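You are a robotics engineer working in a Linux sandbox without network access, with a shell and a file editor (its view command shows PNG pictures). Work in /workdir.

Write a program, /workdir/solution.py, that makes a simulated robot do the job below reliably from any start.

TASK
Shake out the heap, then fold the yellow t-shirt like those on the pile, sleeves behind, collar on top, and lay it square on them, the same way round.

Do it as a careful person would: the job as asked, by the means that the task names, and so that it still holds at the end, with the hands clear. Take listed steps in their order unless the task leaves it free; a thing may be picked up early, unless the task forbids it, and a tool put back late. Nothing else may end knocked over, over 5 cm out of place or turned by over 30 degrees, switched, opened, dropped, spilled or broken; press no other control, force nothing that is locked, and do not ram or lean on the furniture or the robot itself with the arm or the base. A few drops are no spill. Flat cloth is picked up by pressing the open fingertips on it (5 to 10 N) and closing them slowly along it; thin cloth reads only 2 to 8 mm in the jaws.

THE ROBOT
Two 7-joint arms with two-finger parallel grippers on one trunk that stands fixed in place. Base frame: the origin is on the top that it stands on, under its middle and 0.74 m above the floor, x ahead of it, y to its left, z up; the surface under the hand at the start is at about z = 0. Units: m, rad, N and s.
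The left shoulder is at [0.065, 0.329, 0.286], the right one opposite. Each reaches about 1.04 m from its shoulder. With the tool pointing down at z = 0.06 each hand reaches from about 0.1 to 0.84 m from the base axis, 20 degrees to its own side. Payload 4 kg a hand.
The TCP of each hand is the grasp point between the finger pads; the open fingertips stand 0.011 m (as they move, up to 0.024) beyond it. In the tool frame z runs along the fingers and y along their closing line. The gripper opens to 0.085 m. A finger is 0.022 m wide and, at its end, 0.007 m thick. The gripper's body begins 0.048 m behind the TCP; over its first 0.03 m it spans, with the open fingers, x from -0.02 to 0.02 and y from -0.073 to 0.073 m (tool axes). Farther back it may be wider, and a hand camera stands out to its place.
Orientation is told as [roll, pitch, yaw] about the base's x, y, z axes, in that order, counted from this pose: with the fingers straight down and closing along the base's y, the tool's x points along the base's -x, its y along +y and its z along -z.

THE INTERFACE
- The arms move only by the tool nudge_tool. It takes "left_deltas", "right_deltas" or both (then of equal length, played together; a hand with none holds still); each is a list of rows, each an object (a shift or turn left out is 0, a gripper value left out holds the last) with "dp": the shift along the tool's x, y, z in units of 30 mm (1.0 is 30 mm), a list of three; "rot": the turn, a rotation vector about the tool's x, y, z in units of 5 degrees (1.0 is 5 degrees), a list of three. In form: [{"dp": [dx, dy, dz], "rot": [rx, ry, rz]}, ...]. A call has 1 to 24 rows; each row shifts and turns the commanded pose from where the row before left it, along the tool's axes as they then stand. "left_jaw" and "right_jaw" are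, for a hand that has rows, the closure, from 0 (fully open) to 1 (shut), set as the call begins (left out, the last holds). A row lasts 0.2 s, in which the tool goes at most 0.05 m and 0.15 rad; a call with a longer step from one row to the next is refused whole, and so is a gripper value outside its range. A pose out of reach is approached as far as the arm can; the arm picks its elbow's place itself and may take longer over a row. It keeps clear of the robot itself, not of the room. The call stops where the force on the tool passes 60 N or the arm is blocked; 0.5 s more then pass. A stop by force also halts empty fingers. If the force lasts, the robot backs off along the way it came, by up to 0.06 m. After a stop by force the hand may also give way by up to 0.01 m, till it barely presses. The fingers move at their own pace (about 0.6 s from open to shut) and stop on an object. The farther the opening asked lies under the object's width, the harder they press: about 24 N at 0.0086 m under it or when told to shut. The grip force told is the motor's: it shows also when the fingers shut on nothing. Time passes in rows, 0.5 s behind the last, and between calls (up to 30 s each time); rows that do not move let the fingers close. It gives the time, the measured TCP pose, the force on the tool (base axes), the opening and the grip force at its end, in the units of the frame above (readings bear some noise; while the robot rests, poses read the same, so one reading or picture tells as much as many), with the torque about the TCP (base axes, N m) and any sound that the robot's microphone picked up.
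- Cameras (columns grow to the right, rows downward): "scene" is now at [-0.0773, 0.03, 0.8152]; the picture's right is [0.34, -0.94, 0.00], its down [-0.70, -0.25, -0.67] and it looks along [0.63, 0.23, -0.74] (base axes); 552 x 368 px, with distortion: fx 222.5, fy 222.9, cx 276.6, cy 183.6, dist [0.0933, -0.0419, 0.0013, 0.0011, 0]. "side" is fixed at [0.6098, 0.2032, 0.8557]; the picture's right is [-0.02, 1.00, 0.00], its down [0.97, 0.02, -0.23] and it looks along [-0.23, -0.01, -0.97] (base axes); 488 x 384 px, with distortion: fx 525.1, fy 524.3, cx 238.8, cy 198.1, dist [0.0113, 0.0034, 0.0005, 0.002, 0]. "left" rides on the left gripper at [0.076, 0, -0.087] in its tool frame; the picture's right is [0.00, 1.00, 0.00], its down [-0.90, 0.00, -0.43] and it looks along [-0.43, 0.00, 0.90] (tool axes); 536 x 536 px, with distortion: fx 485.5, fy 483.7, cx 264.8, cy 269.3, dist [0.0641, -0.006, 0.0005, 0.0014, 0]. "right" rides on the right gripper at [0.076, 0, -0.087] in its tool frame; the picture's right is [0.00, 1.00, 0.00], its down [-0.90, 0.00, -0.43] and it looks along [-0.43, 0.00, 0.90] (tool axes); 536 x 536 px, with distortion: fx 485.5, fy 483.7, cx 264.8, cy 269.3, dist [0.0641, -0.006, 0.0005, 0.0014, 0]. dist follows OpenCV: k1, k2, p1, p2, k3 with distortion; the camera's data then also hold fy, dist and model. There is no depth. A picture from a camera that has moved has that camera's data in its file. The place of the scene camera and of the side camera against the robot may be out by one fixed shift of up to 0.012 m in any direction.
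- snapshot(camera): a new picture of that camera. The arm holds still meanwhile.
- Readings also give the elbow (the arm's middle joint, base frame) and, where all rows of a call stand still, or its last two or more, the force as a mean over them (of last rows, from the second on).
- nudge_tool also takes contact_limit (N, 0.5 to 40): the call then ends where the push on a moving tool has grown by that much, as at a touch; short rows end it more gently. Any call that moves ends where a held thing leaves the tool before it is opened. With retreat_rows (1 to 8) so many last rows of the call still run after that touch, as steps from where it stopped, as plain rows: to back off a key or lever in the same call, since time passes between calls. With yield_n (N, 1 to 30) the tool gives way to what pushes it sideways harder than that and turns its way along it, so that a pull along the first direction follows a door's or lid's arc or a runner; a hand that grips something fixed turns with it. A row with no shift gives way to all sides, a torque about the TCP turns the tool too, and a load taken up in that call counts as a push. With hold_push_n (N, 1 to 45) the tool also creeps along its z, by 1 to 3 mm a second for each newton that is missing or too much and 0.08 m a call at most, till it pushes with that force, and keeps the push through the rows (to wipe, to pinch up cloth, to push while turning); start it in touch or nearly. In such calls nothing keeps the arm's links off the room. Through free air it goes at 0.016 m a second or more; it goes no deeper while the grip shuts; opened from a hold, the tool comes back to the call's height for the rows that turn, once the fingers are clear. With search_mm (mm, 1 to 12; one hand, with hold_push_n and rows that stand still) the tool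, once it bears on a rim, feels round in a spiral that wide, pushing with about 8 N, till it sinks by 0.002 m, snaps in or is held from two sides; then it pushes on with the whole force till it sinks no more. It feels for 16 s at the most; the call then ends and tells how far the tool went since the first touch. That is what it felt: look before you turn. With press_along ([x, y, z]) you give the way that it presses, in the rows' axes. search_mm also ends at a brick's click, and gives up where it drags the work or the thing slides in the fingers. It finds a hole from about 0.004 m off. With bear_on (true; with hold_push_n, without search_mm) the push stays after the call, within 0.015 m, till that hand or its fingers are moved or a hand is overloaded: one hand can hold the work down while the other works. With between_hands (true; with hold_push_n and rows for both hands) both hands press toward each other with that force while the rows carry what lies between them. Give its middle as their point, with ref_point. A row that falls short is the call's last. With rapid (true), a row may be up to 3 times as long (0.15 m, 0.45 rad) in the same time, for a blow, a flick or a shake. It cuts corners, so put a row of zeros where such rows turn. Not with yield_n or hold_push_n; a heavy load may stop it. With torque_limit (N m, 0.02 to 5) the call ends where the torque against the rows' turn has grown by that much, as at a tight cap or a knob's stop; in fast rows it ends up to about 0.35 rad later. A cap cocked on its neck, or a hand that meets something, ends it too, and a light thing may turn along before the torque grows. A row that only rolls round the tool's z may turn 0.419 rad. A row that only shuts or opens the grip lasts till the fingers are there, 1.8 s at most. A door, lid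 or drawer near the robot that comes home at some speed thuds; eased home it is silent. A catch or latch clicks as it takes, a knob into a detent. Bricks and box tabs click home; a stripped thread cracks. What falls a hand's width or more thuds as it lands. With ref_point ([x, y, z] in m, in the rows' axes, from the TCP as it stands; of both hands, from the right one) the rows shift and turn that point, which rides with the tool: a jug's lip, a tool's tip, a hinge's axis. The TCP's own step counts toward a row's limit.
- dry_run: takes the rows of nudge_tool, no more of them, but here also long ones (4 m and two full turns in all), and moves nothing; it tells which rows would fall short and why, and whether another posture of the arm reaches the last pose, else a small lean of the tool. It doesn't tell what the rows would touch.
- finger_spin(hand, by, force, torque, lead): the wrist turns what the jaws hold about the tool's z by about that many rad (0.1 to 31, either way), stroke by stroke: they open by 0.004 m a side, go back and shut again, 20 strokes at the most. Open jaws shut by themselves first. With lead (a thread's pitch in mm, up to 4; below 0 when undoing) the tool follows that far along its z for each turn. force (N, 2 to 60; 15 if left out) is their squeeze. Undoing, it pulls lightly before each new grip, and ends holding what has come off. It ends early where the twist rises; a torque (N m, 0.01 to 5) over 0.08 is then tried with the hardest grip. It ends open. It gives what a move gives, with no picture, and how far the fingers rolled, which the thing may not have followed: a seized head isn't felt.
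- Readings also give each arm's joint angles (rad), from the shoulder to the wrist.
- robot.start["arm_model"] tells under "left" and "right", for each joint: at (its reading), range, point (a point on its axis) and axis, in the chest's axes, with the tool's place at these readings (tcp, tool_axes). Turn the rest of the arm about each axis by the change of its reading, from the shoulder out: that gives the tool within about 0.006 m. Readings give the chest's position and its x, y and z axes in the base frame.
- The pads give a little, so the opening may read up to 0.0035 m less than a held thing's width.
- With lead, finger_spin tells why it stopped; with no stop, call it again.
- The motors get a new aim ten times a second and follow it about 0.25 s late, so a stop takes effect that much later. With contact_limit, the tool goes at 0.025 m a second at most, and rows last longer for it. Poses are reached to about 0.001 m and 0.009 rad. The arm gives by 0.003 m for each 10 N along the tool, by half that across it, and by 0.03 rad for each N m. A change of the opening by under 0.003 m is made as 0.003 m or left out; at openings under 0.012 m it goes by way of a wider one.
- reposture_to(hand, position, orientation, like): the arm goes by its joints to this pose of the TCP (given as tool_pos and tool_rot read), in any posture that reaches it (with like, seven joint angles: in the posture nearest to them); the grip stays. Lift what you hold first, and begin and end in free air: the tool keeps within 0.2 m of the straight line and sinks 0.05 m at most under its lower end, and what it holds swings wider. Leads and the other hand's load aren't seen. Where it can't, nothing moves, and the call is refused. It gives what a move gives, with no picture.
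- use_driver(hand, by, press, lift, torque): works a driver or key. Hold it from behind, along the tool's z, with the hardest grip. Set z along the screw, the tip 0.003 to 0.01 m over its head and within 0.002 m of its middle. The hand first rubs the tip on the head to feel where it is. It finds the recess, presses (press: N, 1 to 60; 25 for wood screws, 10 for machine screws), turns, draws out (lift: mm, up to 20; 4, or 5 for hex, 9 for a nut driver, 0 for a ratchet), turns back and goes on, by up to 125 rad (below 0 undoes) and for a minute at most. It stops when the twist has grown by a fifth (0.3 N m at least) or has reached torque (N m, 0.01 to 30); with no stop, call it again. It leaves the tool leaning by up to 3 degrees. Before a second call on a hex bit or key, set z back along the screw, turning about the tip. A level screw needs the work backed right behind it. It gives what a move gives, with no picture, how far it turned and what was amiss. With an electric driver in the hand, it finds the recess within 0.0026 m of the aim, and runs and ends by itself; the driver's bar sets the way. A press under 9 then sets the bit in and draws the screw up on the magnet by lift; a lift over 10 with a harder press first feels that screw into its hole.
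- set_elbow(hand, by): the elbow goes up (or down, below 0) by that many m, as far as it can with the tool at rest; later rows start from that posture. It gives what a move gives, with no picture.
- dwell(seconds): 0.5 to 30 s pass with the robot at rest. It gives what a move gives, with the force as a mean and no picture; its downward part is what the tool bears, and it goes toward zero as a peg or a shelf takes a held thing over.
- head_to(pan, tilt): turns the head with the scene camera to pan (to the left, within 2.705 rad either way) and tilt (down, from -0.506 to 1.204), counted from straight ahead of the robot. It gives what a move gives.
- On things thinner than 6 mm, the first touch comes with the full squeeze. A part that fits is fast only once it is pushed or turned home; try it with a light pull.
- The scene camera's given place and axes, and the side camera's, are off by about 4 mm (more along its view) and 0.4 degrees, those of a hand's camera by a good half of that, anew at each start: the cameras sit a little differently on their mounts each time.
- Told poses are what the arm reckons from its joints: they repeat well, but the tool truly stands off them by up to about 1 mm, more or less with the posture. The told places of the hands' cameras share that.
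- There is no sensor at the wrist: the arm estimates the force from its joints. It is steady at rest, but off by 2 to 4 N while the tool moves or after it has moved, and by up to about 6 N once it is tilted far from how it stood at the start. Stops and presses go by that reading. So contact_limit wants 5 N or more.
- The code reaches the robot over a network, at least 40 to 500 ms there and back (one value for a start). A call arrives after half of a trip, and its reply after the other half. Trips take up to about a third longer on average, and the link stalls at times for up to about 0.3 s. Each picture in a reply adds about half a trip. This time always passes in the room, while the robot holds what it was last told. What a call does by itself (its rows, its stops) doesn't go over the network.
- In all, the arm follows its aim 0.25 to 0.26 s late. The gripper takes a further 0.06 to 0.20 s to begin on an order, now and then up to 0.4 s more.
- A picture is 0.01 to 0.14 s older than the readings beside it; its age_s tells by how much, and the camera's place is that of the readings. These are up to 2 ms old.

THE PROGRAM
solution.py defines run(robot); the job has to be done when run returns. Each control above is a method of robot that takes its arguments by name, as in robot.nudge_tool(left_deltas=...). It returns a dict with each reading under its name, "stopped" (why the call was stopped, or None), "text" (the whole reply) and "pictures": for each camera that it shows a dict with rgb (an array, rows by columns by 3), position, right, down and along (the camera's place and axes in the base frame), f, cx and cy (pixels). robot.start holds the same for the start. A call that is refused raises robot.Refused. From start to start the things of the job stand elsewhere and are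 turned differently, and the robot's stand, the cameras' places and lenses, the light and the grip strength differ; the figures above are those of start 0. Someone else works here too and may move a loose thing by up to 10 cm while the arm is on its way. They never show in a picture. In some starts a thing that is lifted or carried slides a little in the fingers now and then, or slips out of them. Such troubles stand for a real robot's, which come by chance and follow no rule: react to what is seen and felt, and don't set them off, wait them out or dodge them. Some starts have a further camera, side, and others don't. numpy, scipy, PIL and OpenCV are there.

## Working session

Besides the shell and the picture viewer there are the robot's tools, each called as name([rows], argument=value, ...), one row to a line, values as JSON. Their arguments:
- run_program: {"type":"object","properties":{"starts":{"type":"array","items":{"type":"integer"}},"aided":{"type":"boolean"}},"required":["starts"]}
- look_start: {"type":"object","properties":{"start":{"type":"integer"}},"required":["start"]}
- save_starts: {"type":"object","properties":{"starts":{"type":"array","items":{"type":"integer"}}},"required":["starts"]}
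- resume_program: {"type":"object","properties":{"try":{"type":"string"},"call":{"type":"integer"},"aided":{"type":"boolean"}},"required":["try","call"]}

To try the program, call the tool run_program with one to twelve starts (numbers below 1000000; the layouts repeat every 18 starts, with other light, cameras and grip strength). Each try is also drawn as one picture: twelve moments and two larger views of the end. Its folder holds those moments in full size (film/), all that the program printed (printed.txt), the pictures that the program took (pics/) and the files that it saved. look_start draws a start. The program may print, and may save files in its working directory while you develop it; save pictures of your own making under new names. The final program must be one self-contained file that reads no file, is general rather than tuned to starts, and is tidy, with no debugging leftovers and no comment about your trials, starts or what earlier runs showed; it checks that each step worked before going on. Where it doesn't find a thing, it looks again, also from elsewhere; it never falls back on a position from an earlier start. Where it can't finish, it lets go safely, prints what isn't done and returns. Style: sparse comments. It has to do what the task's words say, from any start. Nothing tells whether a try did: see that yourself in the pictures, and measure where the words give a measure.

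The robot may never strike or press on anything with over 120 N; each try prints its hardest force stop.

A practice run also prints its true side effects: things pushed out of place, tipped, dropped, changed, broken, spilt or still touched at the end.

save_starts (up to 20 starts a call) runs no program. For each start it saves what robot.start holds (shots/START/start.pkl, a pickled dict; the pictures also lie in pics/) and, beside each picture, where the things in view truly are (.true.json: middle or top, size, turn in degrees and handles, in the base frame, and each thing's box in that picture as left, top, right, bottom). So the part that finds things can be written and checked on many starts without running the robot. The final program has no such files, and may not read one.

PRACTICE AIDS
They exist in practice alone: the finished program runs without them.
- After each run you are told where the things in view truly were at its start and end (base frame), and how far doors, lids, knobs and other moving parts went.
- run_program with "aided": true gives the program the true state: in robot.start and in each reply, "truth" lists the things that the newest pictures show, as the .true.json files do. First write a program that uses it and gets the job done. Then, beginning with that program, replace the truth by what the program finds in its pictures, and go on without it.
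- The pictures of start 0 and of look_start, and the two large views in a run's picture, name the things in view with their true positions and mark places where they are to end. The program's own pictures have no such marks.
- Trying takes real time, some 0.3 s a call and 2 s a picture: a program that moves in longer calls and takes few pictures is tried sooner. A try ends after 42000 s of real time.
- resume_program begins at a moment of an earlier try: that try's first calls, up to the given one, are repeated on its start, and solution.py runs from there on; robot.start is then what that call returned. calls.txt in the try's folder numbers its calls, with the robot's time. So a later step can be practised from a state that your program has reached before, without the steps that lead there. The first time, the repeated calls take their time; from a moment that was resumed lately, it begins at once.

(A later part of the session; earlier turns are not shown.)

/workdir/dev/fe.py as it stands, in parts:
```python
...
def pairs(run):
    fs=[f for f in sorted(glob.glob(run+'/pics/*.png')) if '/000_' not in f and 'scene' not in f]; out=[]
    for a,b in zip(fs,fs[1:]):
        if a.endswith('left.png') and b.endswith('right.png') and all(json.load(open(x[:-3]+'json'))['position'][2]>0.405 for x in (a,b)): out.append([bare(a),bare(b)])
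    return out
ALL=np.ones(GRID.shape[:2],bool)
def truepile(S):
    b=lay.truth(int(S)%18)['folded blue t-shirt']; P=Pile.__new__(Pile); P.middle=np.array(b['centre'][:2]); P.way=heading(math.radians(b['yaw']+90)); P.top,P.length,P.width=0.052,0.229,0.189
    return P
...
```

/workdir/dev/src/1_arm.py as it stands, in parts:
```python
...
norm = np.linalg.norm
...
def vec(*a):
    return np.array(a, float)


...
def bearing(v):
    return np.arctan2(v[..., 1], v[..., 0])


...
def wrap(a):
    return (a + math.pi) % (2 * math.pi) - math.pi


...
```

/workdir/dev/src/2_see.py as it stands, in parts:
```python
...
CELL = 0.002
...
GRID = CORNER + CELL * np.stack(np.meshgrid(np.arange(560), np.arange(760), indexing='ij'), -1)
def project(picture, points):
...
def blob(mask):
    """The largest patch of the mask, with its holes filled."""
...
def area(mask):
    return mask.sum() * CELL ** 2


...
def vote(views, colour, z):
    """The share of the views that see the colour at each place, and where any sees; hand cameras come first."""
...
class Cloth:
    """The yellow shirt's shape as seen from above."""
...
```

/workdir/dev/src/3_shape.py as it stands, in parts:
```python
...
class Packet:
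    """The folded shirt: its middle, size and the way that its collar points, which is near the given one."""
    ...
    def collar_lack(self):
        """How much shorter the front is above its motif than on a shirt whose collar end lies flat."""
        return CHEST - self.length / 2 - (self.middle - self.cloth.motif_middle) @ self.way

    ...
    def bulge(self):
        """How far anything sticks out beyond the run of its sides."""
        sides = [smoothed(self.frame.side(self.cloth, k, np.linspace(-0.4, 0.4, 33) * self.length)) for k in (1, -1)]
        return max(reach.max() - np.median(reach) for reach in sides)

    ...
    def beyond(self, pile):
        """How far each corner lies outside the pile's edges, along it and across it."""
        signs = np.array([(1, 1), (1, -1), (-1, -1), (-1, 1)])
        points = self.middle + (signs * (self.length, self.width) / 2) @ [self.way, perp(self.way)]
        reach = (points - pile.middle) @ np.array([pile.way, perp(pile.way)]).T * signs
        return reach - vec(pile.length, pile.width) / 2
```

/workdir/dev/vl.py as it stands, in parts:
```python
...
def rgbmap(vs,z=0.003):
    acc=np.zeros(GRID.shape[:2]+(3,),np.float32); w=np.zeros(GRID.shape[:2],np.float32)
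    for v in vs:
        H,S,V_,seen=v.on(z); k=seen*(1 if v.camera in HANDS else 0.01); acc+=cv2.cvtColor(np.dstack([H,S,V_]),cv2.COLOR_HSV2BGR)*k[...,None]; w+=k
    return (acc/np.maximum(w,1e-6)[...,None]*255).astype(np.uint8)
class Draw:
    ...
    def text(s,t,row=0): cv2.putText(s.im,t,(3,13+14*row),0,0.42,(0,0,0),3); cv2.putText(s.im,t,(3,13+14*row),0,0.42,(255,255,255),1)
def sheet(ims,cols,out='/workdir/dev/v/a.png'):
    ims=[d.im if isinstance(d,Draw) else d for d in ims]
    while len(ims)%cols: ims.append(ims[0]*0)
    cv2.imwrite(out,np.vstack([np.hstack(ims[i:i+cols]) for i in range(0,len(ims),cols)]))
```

run_program(starts=[423,430,434,436,419,425,429,432,433,437,439,440], aided=true)

```text
start 423: the program crashed; ended at 437 s after 205 calls; force stops 0; side effects: none; picture: runs/034_start423/film.png
truly, at the start (base frame, m): yellow t-shirt middle [0.51, 0.068, 0.032], its own corners (two of the hem, then the upper outer ends) [[0.431, 0.067, 0.001], [0.504, 0.072, 0.001], [0.555, -0.033, 0.001], [0.459, 0.147, 0.001]], the middle of its top edge [0.593, 0.041, 0.005], 21% lying open; folded blue t-shirt middle [0.284, -0.182, 0.041], turned -107.0 degrees; purple towel middle [0.548, 0.323, 0.016], its own corners [[0.48, 0.197, 0.001], [0.643, 0.219, 0.012], [0.603, 0.426, 0.001], [0.459, 0.428, 0.001]], 29% lying open; folded red t-shirt middle [0.283, -0.188, 0.02], turned -108.0 degrees; washing board middle [0.283, -0.184, 0.005], turned -108.0 degrees
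truly, at the end (base frame, m): yellow t-shirt middle [0.388, -0.014, 0.011], its own corners (two of the hem, then the upper outer ends) [[0.284, 0.211, 0.012], [0.165, -0.019, 0.007], [0.483, 0.029, 0.001], [0.338, 0.012, 0.001]], the middle of its top edge [0.541, -0.143, 0.002], 45% lying open
truly, parts that move: noodle machine crank turns from 0 (shut) to 360 (open) degrees: 0 at the start, 0 to 0 on the way, 0 at the end
Traceback (most recent call last):
  File "solution.py", line 1565, in run
    if not os.environ.get("FAKE"): raise RuntimeError('practice build: stops here on purpose')
                                   ^^^^^^^^^^^^^^^^^^^^^^^^^^^^^^^^^^^^^^^^^^^^^^^^^^^^^^^^^^^
RuntimeError: practice build: stops here on purpose

start 430: the program crashed; ended at 377 s after 172 calls; force stops 0; side effects: ws tee is still touched; picture: runs/034_start430/film.png
truly, at the start (base frame, m): yellow t-shirt middle [0.616, -0.087, 0.032], its own corners (two of the hem, then the upper outer ends) [[0.537, -0.095, 0.001], [0.609, -0.084, 0.001], [0.669, -0.183, 0.001], [0.557, -0.012, 0.001]], the middle of its top edge [0.7, -0.106, 0.005], 20% lying open; folded blue t-shirt middle [0.362, -0.233, 0.041], turned -109.0 degrees; folded red t-shirt middle [0.361, -0.238, 0.02], turned -110.0 degrees; washing board middle [0.362, -0.235, 0.005], turned -109.0 degrees; purple towel middle [0.598, 0.273, 0.016], its own corners [[0.53, 0.147, 0.001], [0.693, 0.169, 0.012], [0.653, 0.376, 0.001], [0.509, 0.378, 0.001]], 29% lying open
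truly, at the end (base frame, m): yellow t-shirt middle [0.299, 0.287, 0.005], its own corners (two of the hem, then the upper outer ends) [[0.437, 0.064, 0.008], [0.155, 0.068, 0.002], [0.124, 0.347, 0.009], [0.475, 0.376, 0.001]], the middle of its top edge [0.293, 0.482, 0.002], 89% lying open
truly, parts that move: noodle machine crank turns from 0 (shut) to 360 (open) degrees: 0 at the start, 0 to 0 on the way, 0 at the end
Traceback (most recent call last):
  File "solution.py", line 1565, in run
    if not os.environ.get("FAKE"): raise RuntimeError('practice build: stops here on purpose')
                                   ^^^^^^^^^^^^^^^^^^^^^^^^^^^^^^^^^^^^^^^^^^^^^^^^^^^^^^^^^^^
RuntimeError: practice build: stops here on purpose

start 434: the program crashed; ended at 420 s after 171 calls; force stops 0; side effects: none; picture: runs/034_start434/film.png
truly, at the start (base frame, m): yellow t-shirt middle [0.588, -0.22, 0.032], its own corners (two of the hem, then the upper outer ends) [[0.577, -0.142, 0.001], [0.591, -0.213, 0.001], [0.495, -0.279, 0.001], [0.66, -0.158, 0.001]], the middle of its top edge [0.574, -0.306, 0.005], 21% lying open; folded blue t-shirt middle [0.296, -0.019, 0.041], turned 156.0 degrees; folded red t-shirt middle [0.295, -0.017, 0.02], turned 154.0 degrees; washing board middle [0.293, -0.019, 0.005], turned 155.0 degrees
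truly, at the end (base frame, m): yellow t-shirt middle [0.597, 0.225, 0.004], its own corners (two of the hem, then the upper outer ends) [[0.84, 0.098, 0.002], [0.553, -0.046, 0.007], [0.368, 0.208, 0.004], [0.743, 0.389, 0.008]], the middle of its top edge [0.507, 0.397, 0.002], 94% lying open
Traceback (most recent call last):
  File "solution.py", line 1565, in run
    if not os.environ.get("FAKE"): raise RuntimeError('practice build: stops here on purpose')
                                   ^^^^^^^^^^^^^^^^^^^^^^^^^^^^^^^^^^^^^^^^^^^^^^^^^^^^^^^^^^^
RuntimeError: practice build: stops here on purpose

start 436: the program crashed; ended at 418 s after 199 calls; force stops 0; side effects: none; picture: runs/034_start436/film.png
truly, at the start (base frame, m): yellow t-shirt middle [0.593, 0.155, 0.032], its own corners (two of the hem, then the upper outer ends) [[0.515, 0.143, 0.001], [0.586, 0.158, 0.001], [0.652, 0.062, 0.001], [0.53, 0.226, 0.001]], the middle of its top edge [0.679, 0.141, 0.005], 21% lying open; purple towel middle [0.598, 0.423, 0.016], its own corners [[0.53, 0.297, 0.001], [0.693, 0.319, 0.012], [0.653, 0.526, 0.001], [0.509, 0.528, 0.001]], 29% lying open; folded blue t-shirt middle [0.332, -0.181, 0.041], turned -64.0 degrees; folded red t-shirt middle [0.335, -0.188, 0.02], turned -66.0 degrees; washing board middle [0.333, -0.183, 0.005], turned -65.0 degrees
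truly, at the end (base frame, m): yellow t-shirt middle [0.275, 0.311, 0.009], its own corners (two of the hem, then the upper outer ends) [[0.256, 0.18, 0.013], [0.27, 0.124, 0.002], [0.425, 0.236, 0.006], [0.142, 0.504, 0.019]], the middle of its top edge [0.354, 0.442, 0.002], 66% lying open
Traceback (most recent call last):
  File "solution.py", line 1565, in run
    if not os.environ.get("FAKE"): raise RuntimeError('practice build: stops here on purpose')
                                   ^^^^^^^^^^^^^^^^^^^^^^^^^^^^^^^^^^^^^^^^^^^^^^^^^^^^^^^^^^^
RuntimeError: practice build: stops here on purpose

start 419: the program crashed; ended at 438 s after 206 calls; force stops 0; side effects: none; picture: runs/034_start419/film.png
truly, at the start (base frame, m): yellow t-shirt middle [0.435, 0.198, 0.032], its own corners (two of the hem, then the upper outer ends) [[0.357, 0.187, 0.001], [0.428, 0.201, 0.001], [0.494, 0.105, 0.001], [0.373, 0.27, 0.001]], the middle of its top edge [0.521, 0.184, 0.005], 20% lying open; purple towel middle [0.498, 0.473, 0.016], its own corners [[0.43, 0.347, 0.001], [0.593, 0.369, 0.012], [0.553, 0.576, 0.001], [0.409, 0.578, 0.001]], 29% lying open; folded blue t-shirt middle [0.224, -0.115, 0.041], turned -103.0 degrees; folded red t-shirt middle [0.223, -0.124, 0.02], turned -104.0 degrees; washing board middle [0.224, -0.118, 0.005], turned -104.0 degrees
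truly, at the end (base frame, m): yellow t-shirt middle [0.332, 0.078, 0.01], its own corners (two of the hem, then the upper outer ends) [[0.485, 0.126, 0.004], [0.511, -0.037, 0.002], [0.426, 0.21, 0.007], [0.178, 0.145, 0.018]], the middle of its top edge [0.188, 0.12, 0.002], 55% lying open
Traceback (most recent call last):
  File "solution.py", line 1565, in run
    if not os.environ.get("FAKE"): raise RuntimeError('practice build: stops here on purpose')
                                   ^^^^^^^^^^^^^^^^^^^^^^^^^^^^^^^^^^^^^^^^^^^^^^^^^^^^^^^^^^^
RuntimeError: practice build: stops here on purpose

start 425: the program crashed; ended at 430 s after 174 calls; force stops 0; side effects: none; picture: runs/034_start425/film.png
truly, at the start (base frame, m): yellow t-shirt middle [0.542, 0.046, 0.032], its own corners (two of the hem, then the upper outer ends) [[0.47, 0.012, 0.001], [0.535, 0.046, 0.001], [0.625, -0.028, 0.001], [0.463, 0.097, 0.001]], the middle of its top edge [0.629, 0.055, 0.005], 20% lying open; folded blue t-shirt middle [0.333, -0.255, 0.041], turned -88.0 degrees; folded red t-shirt middle [0.337, -0.258, 0.02], turned -89.0 degrees; washing board middle [0.333, -0.257, 0.005], turned -88.0 degrees; purple towel middle [0.598, 0.323, 0.016], its own corners [[0.53, 0.197, 0.001], [0.693, 0.219, 0.012], [0.653, 0.426, 0.001], [0.509, 0.428, 0.001]], 29% lying open
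truly, at the end (base frame, m): yellow t-shirt middle [0.331, 0.111, 0.015], its own corners (two of the hem, then the upper outer ends) [[0.273, 0.188, 0.032], [0.445, 0.178, 0.009], [0.382, -0.058, 0.006], [0.364, 0.187, 0.026]], the middle of its top edge [0.208, 0.098, 0.003], 36% lying open
truly, parts that move: noodle machine crank turns from 0 (shut) to 360 (open) degrees: 0 at the start, 0 to 0 on the way, 0 at the end
Traceback (most recent call last):
  File "solution.py", line 1565, in run
    if not os.environ.get("FAKE"): raise RuntimeError('practice build: stops here on purpose')
                                   ^^^^^^^^^^^^^^^^^^^^^^^^^^^^^^^^^^^^^^^^^^^^^^^^^^^^^^^^^^^
RuntimeError: practice build: stops here on purpose

start 429: the program crashed; ended at 432 s after 229 calls; force stops 0; side effects: none; picture: runs/034_start429/film.png
truly, at the start (base frame, m): yellow t-shirt middle [0.576, 0.07, 0.032], its own corners (two of the hem, then the upper outer ends) [[0.498, 0.061, 0.001], [0.569, 0.073, 0.001], [0.631, -0.025, 0.001], [0.517, 0.144, 0.001]], the middle of its top edge [0.662, 0.052, 0.005], 21% lying open; folded blue t-shirt middle [0.37, -0.275, 0.041], turned -65.0 degrees; purple towel middle [0.598, 0.323, 0.016], its own corners [[0.53, 0.197, 0.001], [0.693, 0.219, 0.012], [0.653, 0.426, 0.001], [0.509, 0.428, 0.001]], 29% lying open; folded red t-shirt middle [0.373, -0.282, 0.02], turned -66.0 degrees; washing board middle [0.371, -0.277, 0.005], turned -66.0 degrees
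truly, at the end (base frame, m): yellow t-shirt middle [0.364, -0.28, 0.066], its own corners (two of the hem, then the upper outer ends) [[0.423, -0.217, 0.06], [0.449, -0.261, 0.062], [0.385, -0.32, 0.069], [0.369, -0.239, 0.06]], the middle of its top edge [0.469, -0.245, 0.053], 27% lying open; folded blue t-shirt middle [0.37, -0.275, 0.041], turned -65.0 degrees; folded red t-shirt middle [0.373, -0.282, 0.02], turned -66.0 degrees; noodle machine crank middle [0.424, 0.844, 0.187], turned to 0.0 degrees (shut 0.0, open 360.0); washing board middle [0.371, -0.277, 0.005], turned -66.0 degrees; purple towel middle [0.596, 0.323, 0.015], its own corners [[0.467, 0.197, 0.001], [0.697, 0.22, 0.011], [0.653, 0.426, 0.001], [0.509, 0.428, 0.001]], 32% lying open
truly, parts that move: noodle machine crank turns from 0 (shut) to 360 (open) degrees: 0 at the start, 0 to 0 on the way, 0 at the end
Traceback (most recent call last):
  File "solution.py", line 1565, in run
    if not os.environ.get("FAKE"): raise RuntimeError('practice build: stops here on purpose')
                                   ^^^^^^^^^^^^^^^^^^^^^^^^^^^^^^^^^^^^^^^^^^^^^^^^^^^^^^^^^^^
RuntimeError: practice build: stops here on purpose

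start 432: the program crashed; ended at 379 s after 193 calls; force stops 0; side effects: none; picture: runs/034_start432/film.png
truly, at the start (base frame, m): yellow t-shirt middle [0.596, 0.236, 0.032], its own corners (two of the hem, then the upper outer ends) [[0.518, 0.221, 0.001], [0.588, 0.239, 0.001], [0.659, 0.146, 0.001], [0.53, 0.305, 0.001]], the middle of its top edge [0.682, 0.226, 0.005], 21% lying open; purple towel middle [0.598, 0.523, 0.016], its own corners [[0.53, 0.397, 0.001], [0.693, 0.419, 0.012], [0.653, 0.626, 0.001], [0.509, 0.628, 0.001]], 29% lying open; folded blue t-shirt middle [0.349, -0.026, 0.041], turned -63.0 degrees; folded red t-shirt middle [0.352, -0.033, 0.02], turned -65.0 degrees; washing board middle [0.351, -0.028, 0.005], turned -64.0 degrees
truly, at the end (base frame, m): yellow t-shirt middle [0.221, 0.3, 0.021], its own corners (two of the hem, then the upper outer ends) [[0.086, 0.446, 0.003], [0.249, 0.338, 0.012], [0.26, 0.229, 0.001], [0.347, 0.26, 0.001]], the middle of its top edge [0.334, 0.265, 0.004], 27% lying open; folded blue t-shirt middle [0.349, -0.026, 0.041], turned -63.0 degrees; folded red t-shirt middle [0.352, -0.033, 0.02], turned -65.0 degrees; washing board middle [0.351, -0.028, 0.005], turned -64.0 degrees; purple towel middle [0.594, 0.521, 0.014], its own corners [[0.435, 0.426, 0.001], [0.716, 0.43, 0.009], [0.653, 0.626, 0.001], [0.509, 0.628, 0.001]], 36% lying open
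Traceback (most recent call last):
  File "solution.py", line 1565, in run
    if not os.environ.get("FAKE"): raise RuntimeError('practice build: stops here on purpose')
                                   ^^^^^^^^^^^^^^^^^^^^^^^^^^^^^^^^^^^^^^^^^^^^^^^^^^^^^^^^^^^
RuntimeError: practice build: stops here on purpose

start 433: the program crashed; ended at 418 s after 172 calls; force stops 0; side effects: none; picture: runs/034_start433/film.png
truly, at the start (base frame, m): yellow t-shirt middle [0.505, 0.145, 0.032], its own corners (two of the hem, then the upper outer ends) [[0.46, 0.21, 0.001], [0.505, 0.152, 0.001], [0.447, 0.051, 0.001], [0.542, 0.232, 0.001]], the middle of its top edge [0.53, 0.061, 0.005], 20% lying open; folded blue t-shirt middle [0.195, 0.133, 0.041], turned -115.0 degrees; purple towel middle [0.722, 0.301, 0.016], its own corners [[0.585, 0.259, 0.001], [0.716, 0.16, 0.012], [0.833, 0.335, 0.001], [0.733, 0.438, 0.001]], 29% lying open; folded red t-shirt middle [0.195, 0.128, 0.02], turned -116.0 degrees
truly, at the end (base frame, m): yellow t-shirt middle [0.369, 0.562, 0.004], its own corners (two of the hem, then the upper outer ends) [[0.64, 0.555, 0.002], [0.448, 0.301, 0.006], [0.149, 0.442, 0.016], [0.441, 0.771, 0.009]], the middle of its top edge [0.213, 0.676, 0.002], 93% lying open
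truly, parts that move: noodle machine crank turns from 0 (shut) to 360 (open) degrees: 0 at the start, 0 to 0 on the way, 0 at the end
Traceback (most recent call last):
  File "solution.py", line 1565, in run
    if not os.environ.get("FAKE"): raise RuntimeError('practice build: stops here on purpose')
                                   ^^^^^^^^^^^^^^^^^^^^^^^^^^^^^^^^^^^^^^^^^^^^^^^^^^^^^^^^^^^
RuntimeError: practice build: stops here on purpose

start 437: the program crashed; ended at 423 s after 200 calls; force stops 0; side effects: none; picture: runs/034_start437/film.png
truly, at the start (base frame, m): yellow t-shirt middle [0.435, 0.198, 0.032], its own corners (two of the hem, then the upper outer ends) [[0.357, 0.187, 0.001], [0.428, 0.201, 0.001], [0.494, 0.105, 0.001], [0.373, 0.27, 0.001]], the middle of its top edge [0.521, 0.184, 0.005], 20% lying open; folded blue t-shirt middle [0.224, -0.115, 0.041], turned -103.0 degrees; folded red t-shirt middle [0.223, -0.124, 0.02], turned -104.0 degrees; washing board middle [0.224, -0.118, 0.005], turned -104.0 degrees; purple towel middle [0.498, 0.473, 0.016], its own corners [[0.43, 0.347, 0.001], [0.593, 0.369, 0.012], [0.553, 0.576, 0.001], [0.409, 0.578, 0.001]], 29% lying open
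truly, at the end (base frame, m): yellow t-shirt middle [0.338, 0.07, 0.01], its own corners (two of the hem, then the upper outer ends) [[0.487, 0.138, 0.006], [0.52, -0.081, 0.002], [0.439, 0.191, 0.013], [0.188, 0.156, 0.003]], the middle of its top edge [0.197, 0.122, 0.003], 51% lying open
Traceback (most recent call last):
  File "solution.py", line 1565, in run
    if not os.environ.get("FAKE"): raise RuntimeError('practice build: stops here on purpose')
                                   ^^^^^^^^^^^^^^^^^^^^^^^^^^^^^^^^^^^^^^^^^^^^^^^^^^^^^^^^^^^
RuntimeError: practice build: stops here on purpose

start 439: the program crashed; ended at 401 s after 186 calls; force stops 0; side effects: none; picture: runs/034_start439/film.png
truly, at the start (base frame, m): yellow t-shirt middle [0.522, 0.073, 0.032], its own corners (two of the hem, then the upper outer ends) [[0.444, 0.058, 0.001], [0.515, 0.075, 0.001], [0.584, -0.019, 0.001], [0.457, 0.142, 0.001]], the middle of its top edge [0.608, 0.061, 0.005], 21% lying open; purple towel middle [0.548, 0.323, 0.016], its own corners [[0.48, 0.197, 0.001], [0.643, 0.219, 0.012], [0.603, 0.426, 0.001], [0.459, 0.428, 0.001]], 29% lying open; folded blue t-shirt middle [0.271, -0.216, 0.041], turned -80.0 degrees; folded red t-shirt middle [0.275, -0.214, 0.02], turned -81.0 degrees; washing board middle [0.272, -0.218, 0.005], turned -80.0 degrees
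truly, at the end (base frame, m): yellow t-shirt middle [0.352, 0.061, 0.005], its own corners (two of the hem, then the upper outer ends) [[0.607, 0.128, 0.007], [0.514, -0.135, 0.002], [0.225, -0.071, 0.001], [0.266, 0.243, 0.016]], the middle of its top edge [0.166, 0.121, 0.002], 87% lying open
truly, parts that move: noodle machine crank turns from 0 (shut) to 360 (open) degrees: 0 at the start, 0 to 0 on the way, 0 at the end
Traceback (most recent call last):
  File "solution.py", line 1565, in run
    if not os.environ.get("FAKE"): raise RuntimeError('practice build: stops here on purpose')
                                   ^^^^^^^^^^^^^^^^^^^^^^^^^^^^^^^^^^^^^^^^^^^^^^^^^^^^^^^^^^^
RuntimeError: practice build: stops here on purpose

start 440: the program crashed; ended at 435 s after 195 calls; force stops 0; side effects: none; picture: runs/034_start440/film.png
truly, at the start (base frame, m): yellow t-shirt middle [0.568, -0.01, 0.032], its own corners (two of the hem, then the upper outer ends) [[0.489, -0.001, 0.001], [0.561, -0.006, 0.001], [0.599, -0.116, 0.001], [0.526, 0.075, 0.001]], the middle of its top edge [0.646, -0.047, 0.005], 21% lying open; folded blue t-shirt middle [0.35, -0.243, 0.041], turned -68.0 degrees; folded red t-shirt middle [0.354, -0.248, 0.02], turned -69.0 degrees; washing board middle [0.352, -0.245, 0.005], turned -68.0 degrees; purple towel middle [0.598, 0.273, 0.016], its own corners [[0.53, 0.147, 0.001], [0.693, 0.169, 0.012], [0.653, 0.376, 0.001], [0.509, 0.378, 0.001]], 29% lying open
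truly, at the end (base frame, m): yellow t-shirt middle [0.415, 0.024, 0.005], its own corners (two of the hem, then the upper outer ends) [[0.644, 0.098, 0.002], [0.574, -0.185, 0.002], [0.273, -0.108, 0.001], [0.394, 0.22, 0.003]], the middle of its top edge [0.236, 0.09, 0.002], 88% lying open
truly, parts that move: noodle machine crank turns from 0 (shut) to 360 (open) degrees: 0 at the start, 0 to 0 on the way, 0 at the end
Traceback (most recent call last):
  File "solution.py", line 1565, in run
    if not os.environ.get("FAKE"): raise RuntimeError('practice build: stops here on purpose')
                                   ^^^^^^^^^^^^^^^^^^^^^^^^^^^^^^^^^^^^^^^^^^^^^^^^^^^^^^^^^^^
RuntimeError: practice build: stops here on purpose
```

```bash
cd /workdir/dev; cat src/[1-7]*.py > ../solution.py; for r in ../runs/034_start*; do echo -n "${r: -3}: "; grep '^#' $r/log.txt | grep -v "frame\|# pile\|# packet\|misfit" | sed -e 's/# cloth area \(.\{5\}\) motif \([0-9]*\) whole [A-Za-z]* hem \([0-9.]*\).*\(True\|False\)$/[\1 m\2 h\3 \4]/; s/# cloth.*/[nohem]/; s/# lay span 0.40.*//; s/# lay span 0.28.*/HEM/; s/# lay span 0.12.*/COLLAR/; s/# shake_out //; s/# fold_in.*/f/; s/# TROUBLE Trouble//; s/# //; s/ False//g; s/True/FLAT/' | tr '\n' ' ' | sed 's/^.*\(f f f f[ f]*\)\(.*(.forced\|.*(.the\)/\2/' | cut -c1-520; echo; done; for r in ../runs/034_start*; do echo -n "${r: -3}: "; grep '^# packet\|TROUBLE' $r/log.txt | sed 's/# packet \[[^]]*\] //; s/motif [0-9]* //' | cut -c1-110 | tr '\n' '|'; echo; done
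```

```text
419: DONE ('forced on pile') [nohem] COLLAR missed a pinch came up empty attempt missed a pinch came up empty [nohem] COLLAR [0.082 m0 h0.13] sleeves  [0.112 m0 h0.40] lowest  [0.083 m0 h0.66] ('the shirt would not lie flat') 

423: DONE ('forced on pile') [0.043 m42 h0.03] COLLAR [nohem] sleeves  [nohem] lowest  [0.083 m0 h0.65] lowest  [0.065 m0 h0.53] ('the shirt would not lie flat') 

425: DONE ('forced on pile') [nohem] COLLAR missed a pinch came up empty attempt missed a pinch came up empty [nohem] COLLAR missed a pinch came up empty attempt missed a pinch came up empty [nohem] COLLAR [0.054 m0 h0.45] ('the shirt would not lie flat') 

429: ('forced on table') [nohem] COLLAR [0.111 m0 h0.28] sleeves  [0.137 m0 h1.11] HEM [0.138 m0 h1.13 FLAT] FLAT AGAIN f f f f DONE 

430: DONE ('forced on pile') [nohem] COLLAR [0.101 m0 h1.04] sleeves  [0.133 m0 h1.15 FLAT] FLAT AGAIN 

432: ('forced on table') [nohem] COLLAR missed a pinch came up empty attempt missed a pinch came up empty [nohem] COLLAR missed a pinch came up empty attempt missed a pinch came up empty [nohem] COLLAR [0.098 m0 h0.49] sleeves  [0.119 m0 h0.95] lowest  [0.084 m0 h0.73] lowest  TROUBLE OutOfReach('a pose is out of reach') 

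433: DONE ('forced on pile') [nohem] COLLAR missed a pinch came up empty attempt missed a pinch came up empty [nohem] COLLAR [0.105 m0 h0.46] sleeves  [0.141 m0 h1.15 FLAT] FLAT AGAIN 

434: ('the folded shirt is not smooth all round') [0.040 m43 h0.02] COLLAR missed a pinch came up empty attempt missed a pinch came up empty [0.040 m43 h0.00] COLLAR [0.098 m0 h0.52] sleeves  [0.142 m0 h1.15 FLAT] FLAT AGAIN 

436: DONE ('forced on pile') [nohem] COLLAR [0.056 m0 h0.59] sleeves  [0.061 m0 h0.44] lowest  [0.080 m0 h0.66] lowest  [0.100 m3 h0.49] ('the shirt would not lie flat') 

437: DONE ('forced on pile') [nohem] COLLAR missed a pinch came up empty attempt missed a pinch came up empty [nohem] COLLAR [0.081 m0 h0.05] sleeves  [0.109 m0 h0.37] lowest  [0.075 m0 h0.75] ('the shirt would not lie flat') 

439: ('forced on table') [nohem] COLLAR missed a pinch came up empty attempt missed a pinch came up empty [nohem] COLLAR missed a pinch came up empty attempt missed a pinch came up empty [nohem] COLLAR [0.078 m0 h0.09] sleeves  [0.104 m0 h0.59] lowest  [0.079 m0 h0.84] HEM [0.131 m0 h1.14 FLAT] FLAT AGAIN 

440: DONE ('forced on pile') [nohem] COLLAR missed a pinch came up empty attempt missed a pinch came up empty [nohem] COLLAR [0.110 m0 h0.83] sleeves  [0.103 m0 h0.99] HEM [0.134 m0 h1.15] ('the shirt would not lie flat') 

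419: -26.2 size 0.223 0.199 fill 0.89 crease 15.0 beyond |-18.4 size 0.214 0.201 fill 0.86 crease 4.2 beyond [[13, 1], [-3, 15], [0, -3], [-16, 18]]|# TROUBLE Trouble('forced on pile')|# TROUBLE Trouble('the shirt would not lie flat')|
423: -31.1 size 0.217 0.199 fill 0.93 crease 0.6 beyond |-21.3 size 0.218 0.206 fill 0.92 crease 0.7 beyond [[-3, 6], [-20, 15], [14, -3], [-4, 24]]|# TROUBLE Trouble('forced on pile')|# TROUBLE Trouble('the shirt would not lie flat')|
425: -24.1 size 0.216 0.191 fill 0.86 crease 1.6 beyond |-3.7 size 0.222 0.189 fill 0.86 crease 4.0 beyond [[12, -5], [0, 12], [2, -3], [-11, 10]]|# TROUBLE Trouble('forced on pile')|# TROUBLE Trouble('the shirt would not lie flat')|
429: -21.8 size 0.216 0.180 fill 0.89 crease 0.0 beyond |# TROUBLE Trouble('forced on table')|-17.3 size 0.221 0.189 fill 0.91 crease 0.4 beyond |26.4 size 0.218 0.185 fill 0.92 crease 1.3 beyond [[7, 3], [10, -2], [-4, 2], [-1, 0]]|
430: -58.6 size 0.214 0.198 fill 0.90 crease 5.0 beyond |-16.7 size 0.221 0.202 fill 0.91 crease 0.0 beyond [[-6, 7], [0, 8], [3, 15], [9, 0]]|# TROUBLE Trouble('forced on pile')|
432: -16.8 size 0.225 0.191 fill 0.92 crease 4.5 beyond |# TROUBLE Trouble('forced on table')|# TROUBLE OutOfReach('a pose is out of reach')|
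433: -8.8 size 0.230 0.182 fill 0.91 crease 3.9 beyond |-16.7 size 0.227 0.189 fill 0.90 crease 0.3 beyond [[-18, 16], [7, -12], [-1, 18], [24, -14]]|# TROUBLE Trouble('forced on pile')|
434: -69.7 size 0.227 0.195 fill 0.90 crease 0.0 beyond |-111.5 size 0.214 0.200 fill 0.89 crease 0.8 beyond [[-11, 17], [-3, 0], [-3, 9], [5, 9]]|# TROUBLE Trouble('the folded shirt is not smooth all round')|
436: -33.3 size 0.223 0.194 fill 0.90 crease 2.2 beyond |26.1 size 0.213 0.192 fill 0.93 crease 1.5 beyond [[-6, 8], [-6, 2], [2, 2], [2, 8]]|# TROUBLE Trouble('forced on pile')|# TROUBLE Trouble('the shirt would not lie flat')|
437: -34.3 size 0.219 0.187 fill 0.93 crease 0.7 beyond |-13.6 size 0.214 0.188 fill 0.92 crease 3.0 beyond [[1, -1], [0, 5], [-1, 2], [-2, 2]]|# TROUBLE Trouble('forced on pile')|# TROUBLE Trouble('the shirt would not lie flat')|
439: -27.5 size 0.221 0.189 fill 0.91 crease 1.0 beyond |# TROUBLE Trouble('forced on table')|
440: -68.3 size 0.220 0.192 fill 0.84 crease 2.0 beyond |18.3 size 0.210 0.184 fill 0.92 crease 2.0 beyond [[2, -9], [-10, 4], [3, -9], [-9, 5]]|# TROUBLE Trouble('forced on pile')|# TROUBLE Trouble('the shirt would not lie flat')|
```

```bash
cd /workdir/dev; cat > rd.py <<'EOF'
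from fe import *
px=150; ims=[]; cols=11
for run in sorted(glob.glob('../runs/034_start*')):
    S=run[-3:]; row=[]; on=False
    Ls=pairs(run); n0=None
    for line in open(run+'/log.txt'):
        if line.startswith('# TROUBLE'): break
        if ' snap ' in line: n0=(n0 or 0)+1
    fs=sorted(f for f in glob.glob(run+'/pics/*.png') if '/000_' not in f); n0=int(os.path.basename(fs[n0-1])[:3])
    Ls=[L for L in Ls if L[0].n>n0][1:]
    for L in Ls[:cols]:
        m=blob(vote(L,yellow,0.005)[0]>0.5); c=GRID[m].mean(0) if m.any() else vec(.4,0); half=0.28 if area(m)>0.06 else 0.18
        d=Draw(rgbmap(L,0.008),c,half,(px+.5)*CELL/2/half); d.text(f'{S} {L[0].n}'); row.append(d.im[:px,:px])
    ims+=row+[row[0]*0]*(-len(row)%cols)
sheet(ims,cols)
EOF
python3 rd.py
```

```text
(no output)
```

View /workdir/dev/v/a.png

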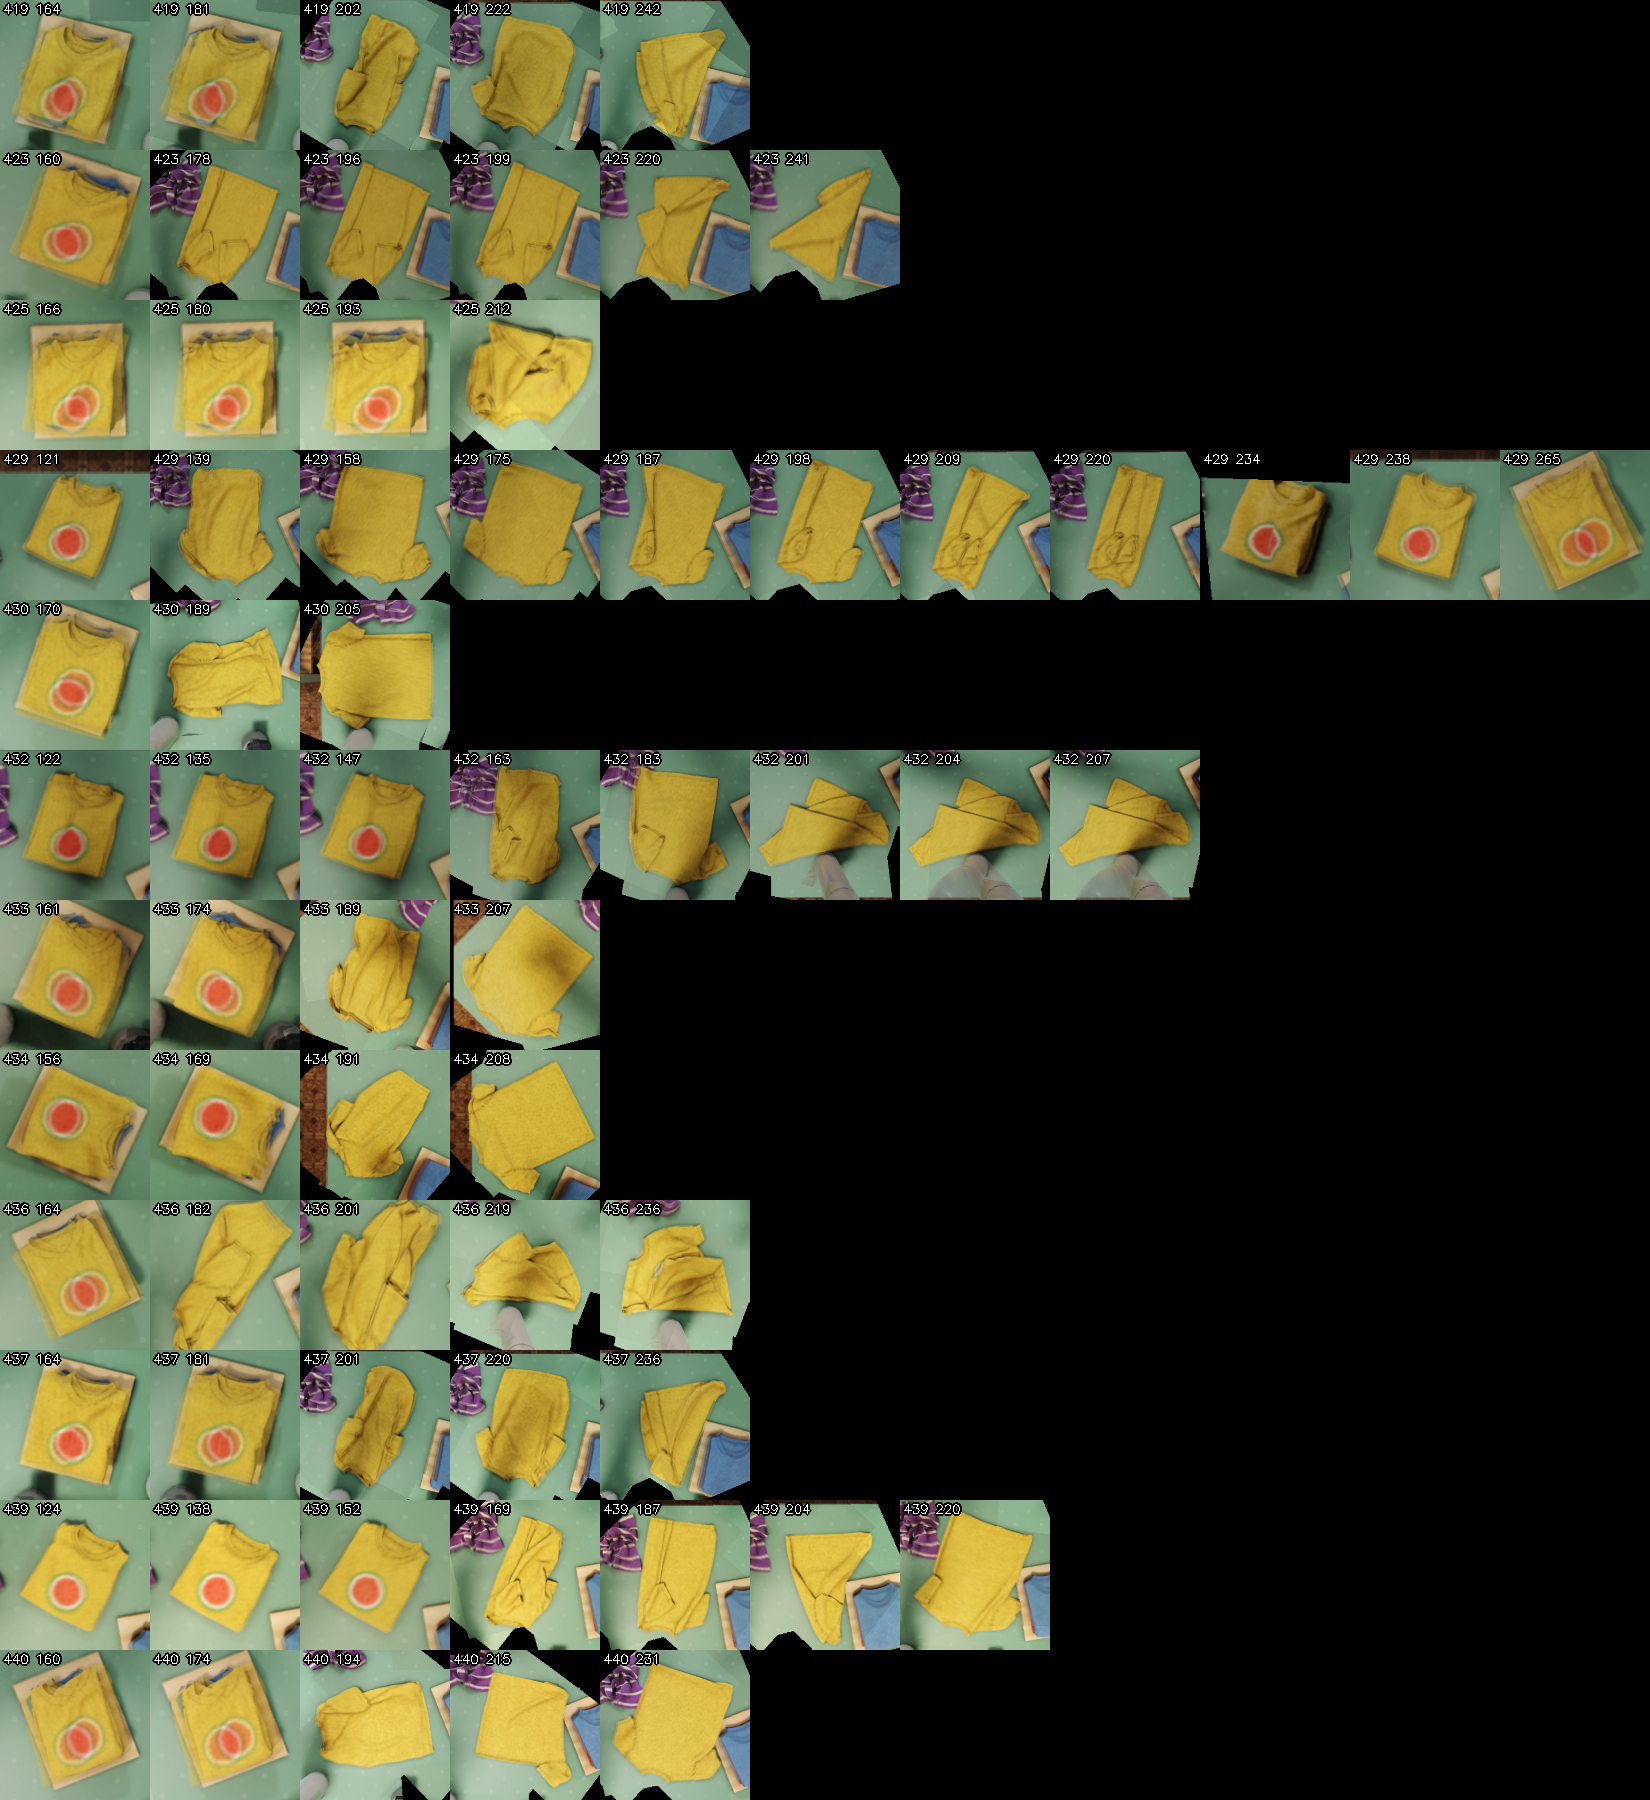

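```bash
cd /workdir/dev; cat > f1.py <<'EOF'
from chk import *
px=250; ims=[]
for run in sorted(glob.glob('../runs/034_start*')):
    S=run[-3:]; T=truepile(S)
    for L in pairs(run)[5:]:
        try: C=Cloth(L,ALL,0.067)
        except Exception: continue
        if norm(C.middle-T.middle)<0.04 and C.area>0.03:
            K=Packet(C,T.way); print(S,'%.0f x %.0f turn %+.1f bulge %.0f lack %.0f worst %.0f'%(K.length*1e3,K.width*1e3,math.degrees(wrap(bearing(K.way)-bearing(T.way))),K.bulge()*1e3,K.collar_lack()*1e3,np.abs(K.beyond(T)).max()*1e3))
            for v in L:
                u,w=project(v.picture,vec(*T.middle,0.06))[0].astype(int); im=np.pad(v.picture['rgb'][...,::-1],((200,200),(200,200),(0,0)))[w+65:w+335,u+65:u+335]
                im=cv2.resize(im,(px,px),interpolation=cv2.INTER_CUBIC); cv2.putText(im,S,(3,18),0,0.6,(0,0,0),2); ims.append(im)
            break
sheet(ims,6)
EOF
python3 f1.py; python3 rp.py 034 | cut -c1-200; python3 col.py 034 2>&1 | cut -c1-130 | tail -10; grep -B3 -A3 "came up empty" ../runs/034_start439/log.txt | grep -v snap | head -12 | cut -c1-150;  grep "pinch/pinch 4" -A2 ../runs/034_start4{39,32}/log.txt | grep -o " w0[.0-9]*" | tr -d '\n'
```

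```text
419 217 x 204 turn -6.0 bulge 11 lack 5 worst 24
423 215 x 204 turn -4.3 bulge 3 lack 7 worst 25
425 224 x 192 turn -5.7 bulge 5 lack -11 worst 18
429 227 x 194 turn +3.2 bulge 7 lack -2 worst 9
430 221 x 202 turn +2.3 bulge 3 lack 9 worst 16
433 229 x 191 turn +8.6 bulge 5 lack 1 worst 26
434 212 x 199 turn +2.6 bulge 5 lack 23 worst 17
436 216 x 193 turn -0.6 bulge 2 lack 5 worst 15
437 216 x 189 turn -0.6 bulge 5 lack 9 worst 10
440 213 x 185 turn -4.3 bulge 2 lack 15 worst 15
419 | L s345 hem 155 rest 147 | L s 46 hem  91 rest  98 | R s352 hem 142 rest 132 | R s 27 hem  91 rest 101 ||  90  92
423 | L s329 hem 157 rest 151 | L s 45 hem  82 rest 100 | R s346 hem 140 rest 135 | R s 36 hem 101 rest 103 ||  93  91
425 | L s319 hem 141 rest 132 | L s 51 hem  78 rest  94 | R s345 hem 170 rest 167 | R s 50 hem  77 rest  95 ||  82  76
429 | L s331 hem 154 rest 154 | L s 52 hem  82 rest  89 | R s340 hem 159 rest 156 | R s 49 hem  85 rest  92 ||  79  83
430 | L s319 hem 153 rest 150 | L s 57 hem 145 rest 136 | L s 47 hem  93 rest  96 | R s312 hem 146 rest 147 | R s 54 hem  93 rest 104 ||  89  92
432 | L s344 hem 147 rest 139 | L s 38 hem  93 rest  97 | R s345 hem 150 rest 139 | R s 52 hem  95 rest  99 ||  94  94
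433 | L s332 hem 156 rest 150 | L s 47 hem  84 rest  90 | R s348 hem 171 rest 170 | R s 55 hem  79 rest  91 ||  82  81
434 | L s346 hem 156 rest 145 | L s 46 hem  89 rest  87 | R s343 hem 156 rest 141 | R s 34 hem  86 rest 104 ||  95  78
436 | L s350 hem 157 rest 151 | L s 42 hem  84 rest  94 | R s344 hem 162 rest 161 | R s 37 hem  89 rest  97 ||  86  86
437 | L s330 hem 150 rest 143 | L s 52 hem  90 rest  93 | R s315 hem 161 rest 159 | R s 49 hem  85 rest  96 ||  87  87
439 | L s347 hem 154 rest 146 | L s 34 hem  88 rest  93 | R s341 hem 152 rest 155 | R s 49 hem  84 rest  96 ||  84  84
440 | L s343 hem 154 rest 149 | L s 40 hem  85 rest  90 | R s333 hem 157 rest 155 | R s 56 hem  86 rest  96 ||  86  85
034_start433 L0 230 hang 154 in 77 from shoulder 63 63 | L 227 dL -3 collar at -5 fold at +13 bare 22 turn +7.7
034_start440 L0 220 hang 146 in 73 from shoulder 47 74 | L 210 dL -9 collar at -3 fold at -3 bare 15 turn -3.7
034_start429 L0 221 hang 151 in 69 from shoulder 59 58 | L 218 dL -3 collar at +9 fold at -3 bare 6 turn +0.9
034_start434 L0 227 hang 160 in 67 from shoulder 57 55 | L 214 dL -12 collar at -7 fold at +1 bare 18 turn +2.3
034_start419 L0 223 hang 159 in 64 from shoulder 51 59 | L 214 dL -10 collar at +5 fold at -8 bare 12 turn -4.6
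034_start437 L0 219 hang 156 in 64 from shoulder 52 58 | L 214 dL -5 collar at +1 fold at -2 bare 10 turn -0.6
034_start430 L0 214 hang 152 in 62 from shoulder 49 51 | L 221 dL +7 collar at -3 fold at +6 bare 14 turn +1.7
034_start436 L0 223 hang 161 in 61 from shoulder 45 50 | L 213 dL -10 collar at -6 fold at +2 bare 11 turn +0.0
034_start425 L0 216 hang 158 in 58 from shoulder 28 52 | L 222 dL +6 collar at +6 fold at -4 bare 14 turn -3.7
034_start423 L0 217 hang 159 in 58 from shoulder 42 50 | L 218 dL +1 collar at -11 fold at +5 bare 30 turn -4.9
110 [220.9|1474] nudge spread/spread/attempt/attempt/logged/<lambda>/lay_from_collar/lay_out/lay/lay/pinch/pinch/let_go 7
      l [0.5888, 0.028, 0.1007] [252, -8, -8] F[-0.2, 1.2, -0.9] w0.0248 q[0.55, 0.95, 0.3, 1.07, -0.44, 1.26, -1.47]
      r [0.5447, -0.0849, 0.0979] [-117, 1, 18] F[-0.8, 1.3, -1.1] w0.0248 q[0.09, 0.74, -0.35, 1.6, -0.09, 0.71, 0.82]
# missed a pinch came up empty
# attempt missed a pinch came up empty
111 [223.5|1476] nudge spread/spread/attempt/attempt/look/see_cloth/see_cloth/look/travel 6
      l [0.5143, 0.1129, 0.4698] [146, 14, -24] F[1.5, 1.6, -0.8] w0.0853 q[-0.21, 0.24, -0.6, 1.22, -0.17, 1.34, 0.25]
      r [0.5127, -0.0885, 0.4688] [-144, 14, 25] F[-1.3, 1.0, -0.4] w0.0853 q[0.05, 0.22, -0.32, 1.22, -0.26, 1.33, 0.3]
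--
122 [244.5|1603] nudge spread/spread/attempt/attempt/logged/<lambda>/lay_from_collar/lay_out/lay/lay/pinch/pinch/let_go 7
      l [0.5769, 0.0364, 0.0986] [252, -7, -9] F[0.5, 1.5, -0.5] w0.0312 q[0.48, 0.9, 0.13, 1.16, -0.31, 1.17, -1.52]
      r [0.5245, -0.0731, 0.0998] [-118, 1, 18] F[0.6, 1.5, 0.3] w0.0308 q[0.07, 0.72, -0.42, 1.66, -0.02, 0.67, 0.73]
 w0.0028 w0.0024 w0.0295 w0.0295 w0.0036 w0.0041 w0.0284 w0.0853 w0.0036 w0.0853 w0.028 w0.0853 w0.0024 w0.0853 w0.0276 w0.0853 w0.0032 w0.0853 w0.028 w0.0853 w0.0036 w0.0853 w0.0435 w0.0435 w0.0036 w0.0064 w0.0041 w0.0 w0.0043 w0.0 w0.0071 w0.0024 w0.0048 w0.0064 w0.0028 w0.0024 w0.03 w0.0295 w0.0041 w0.0043 w0.0024 w0.0027 w0.0296 w0.0304 w0.0036 w0.0032 w0.0281 w0.0853 w0.004 w0.0853 w0.0284 w0.0853 w0.0027 w0.0853 w0.0848 w0.0276 w0.0848 w0.0056 w0.0284 w0.0853 w0.0036 w0.0853 w0.0436 w0.0428 w0.0068 w0.0068 w0.0 w0.0 w0.0024 w0.0 w0.004 w0.0076 w0.0036 w0.0024 w0.004 w0.0032 w0.0072 w0.0036
```

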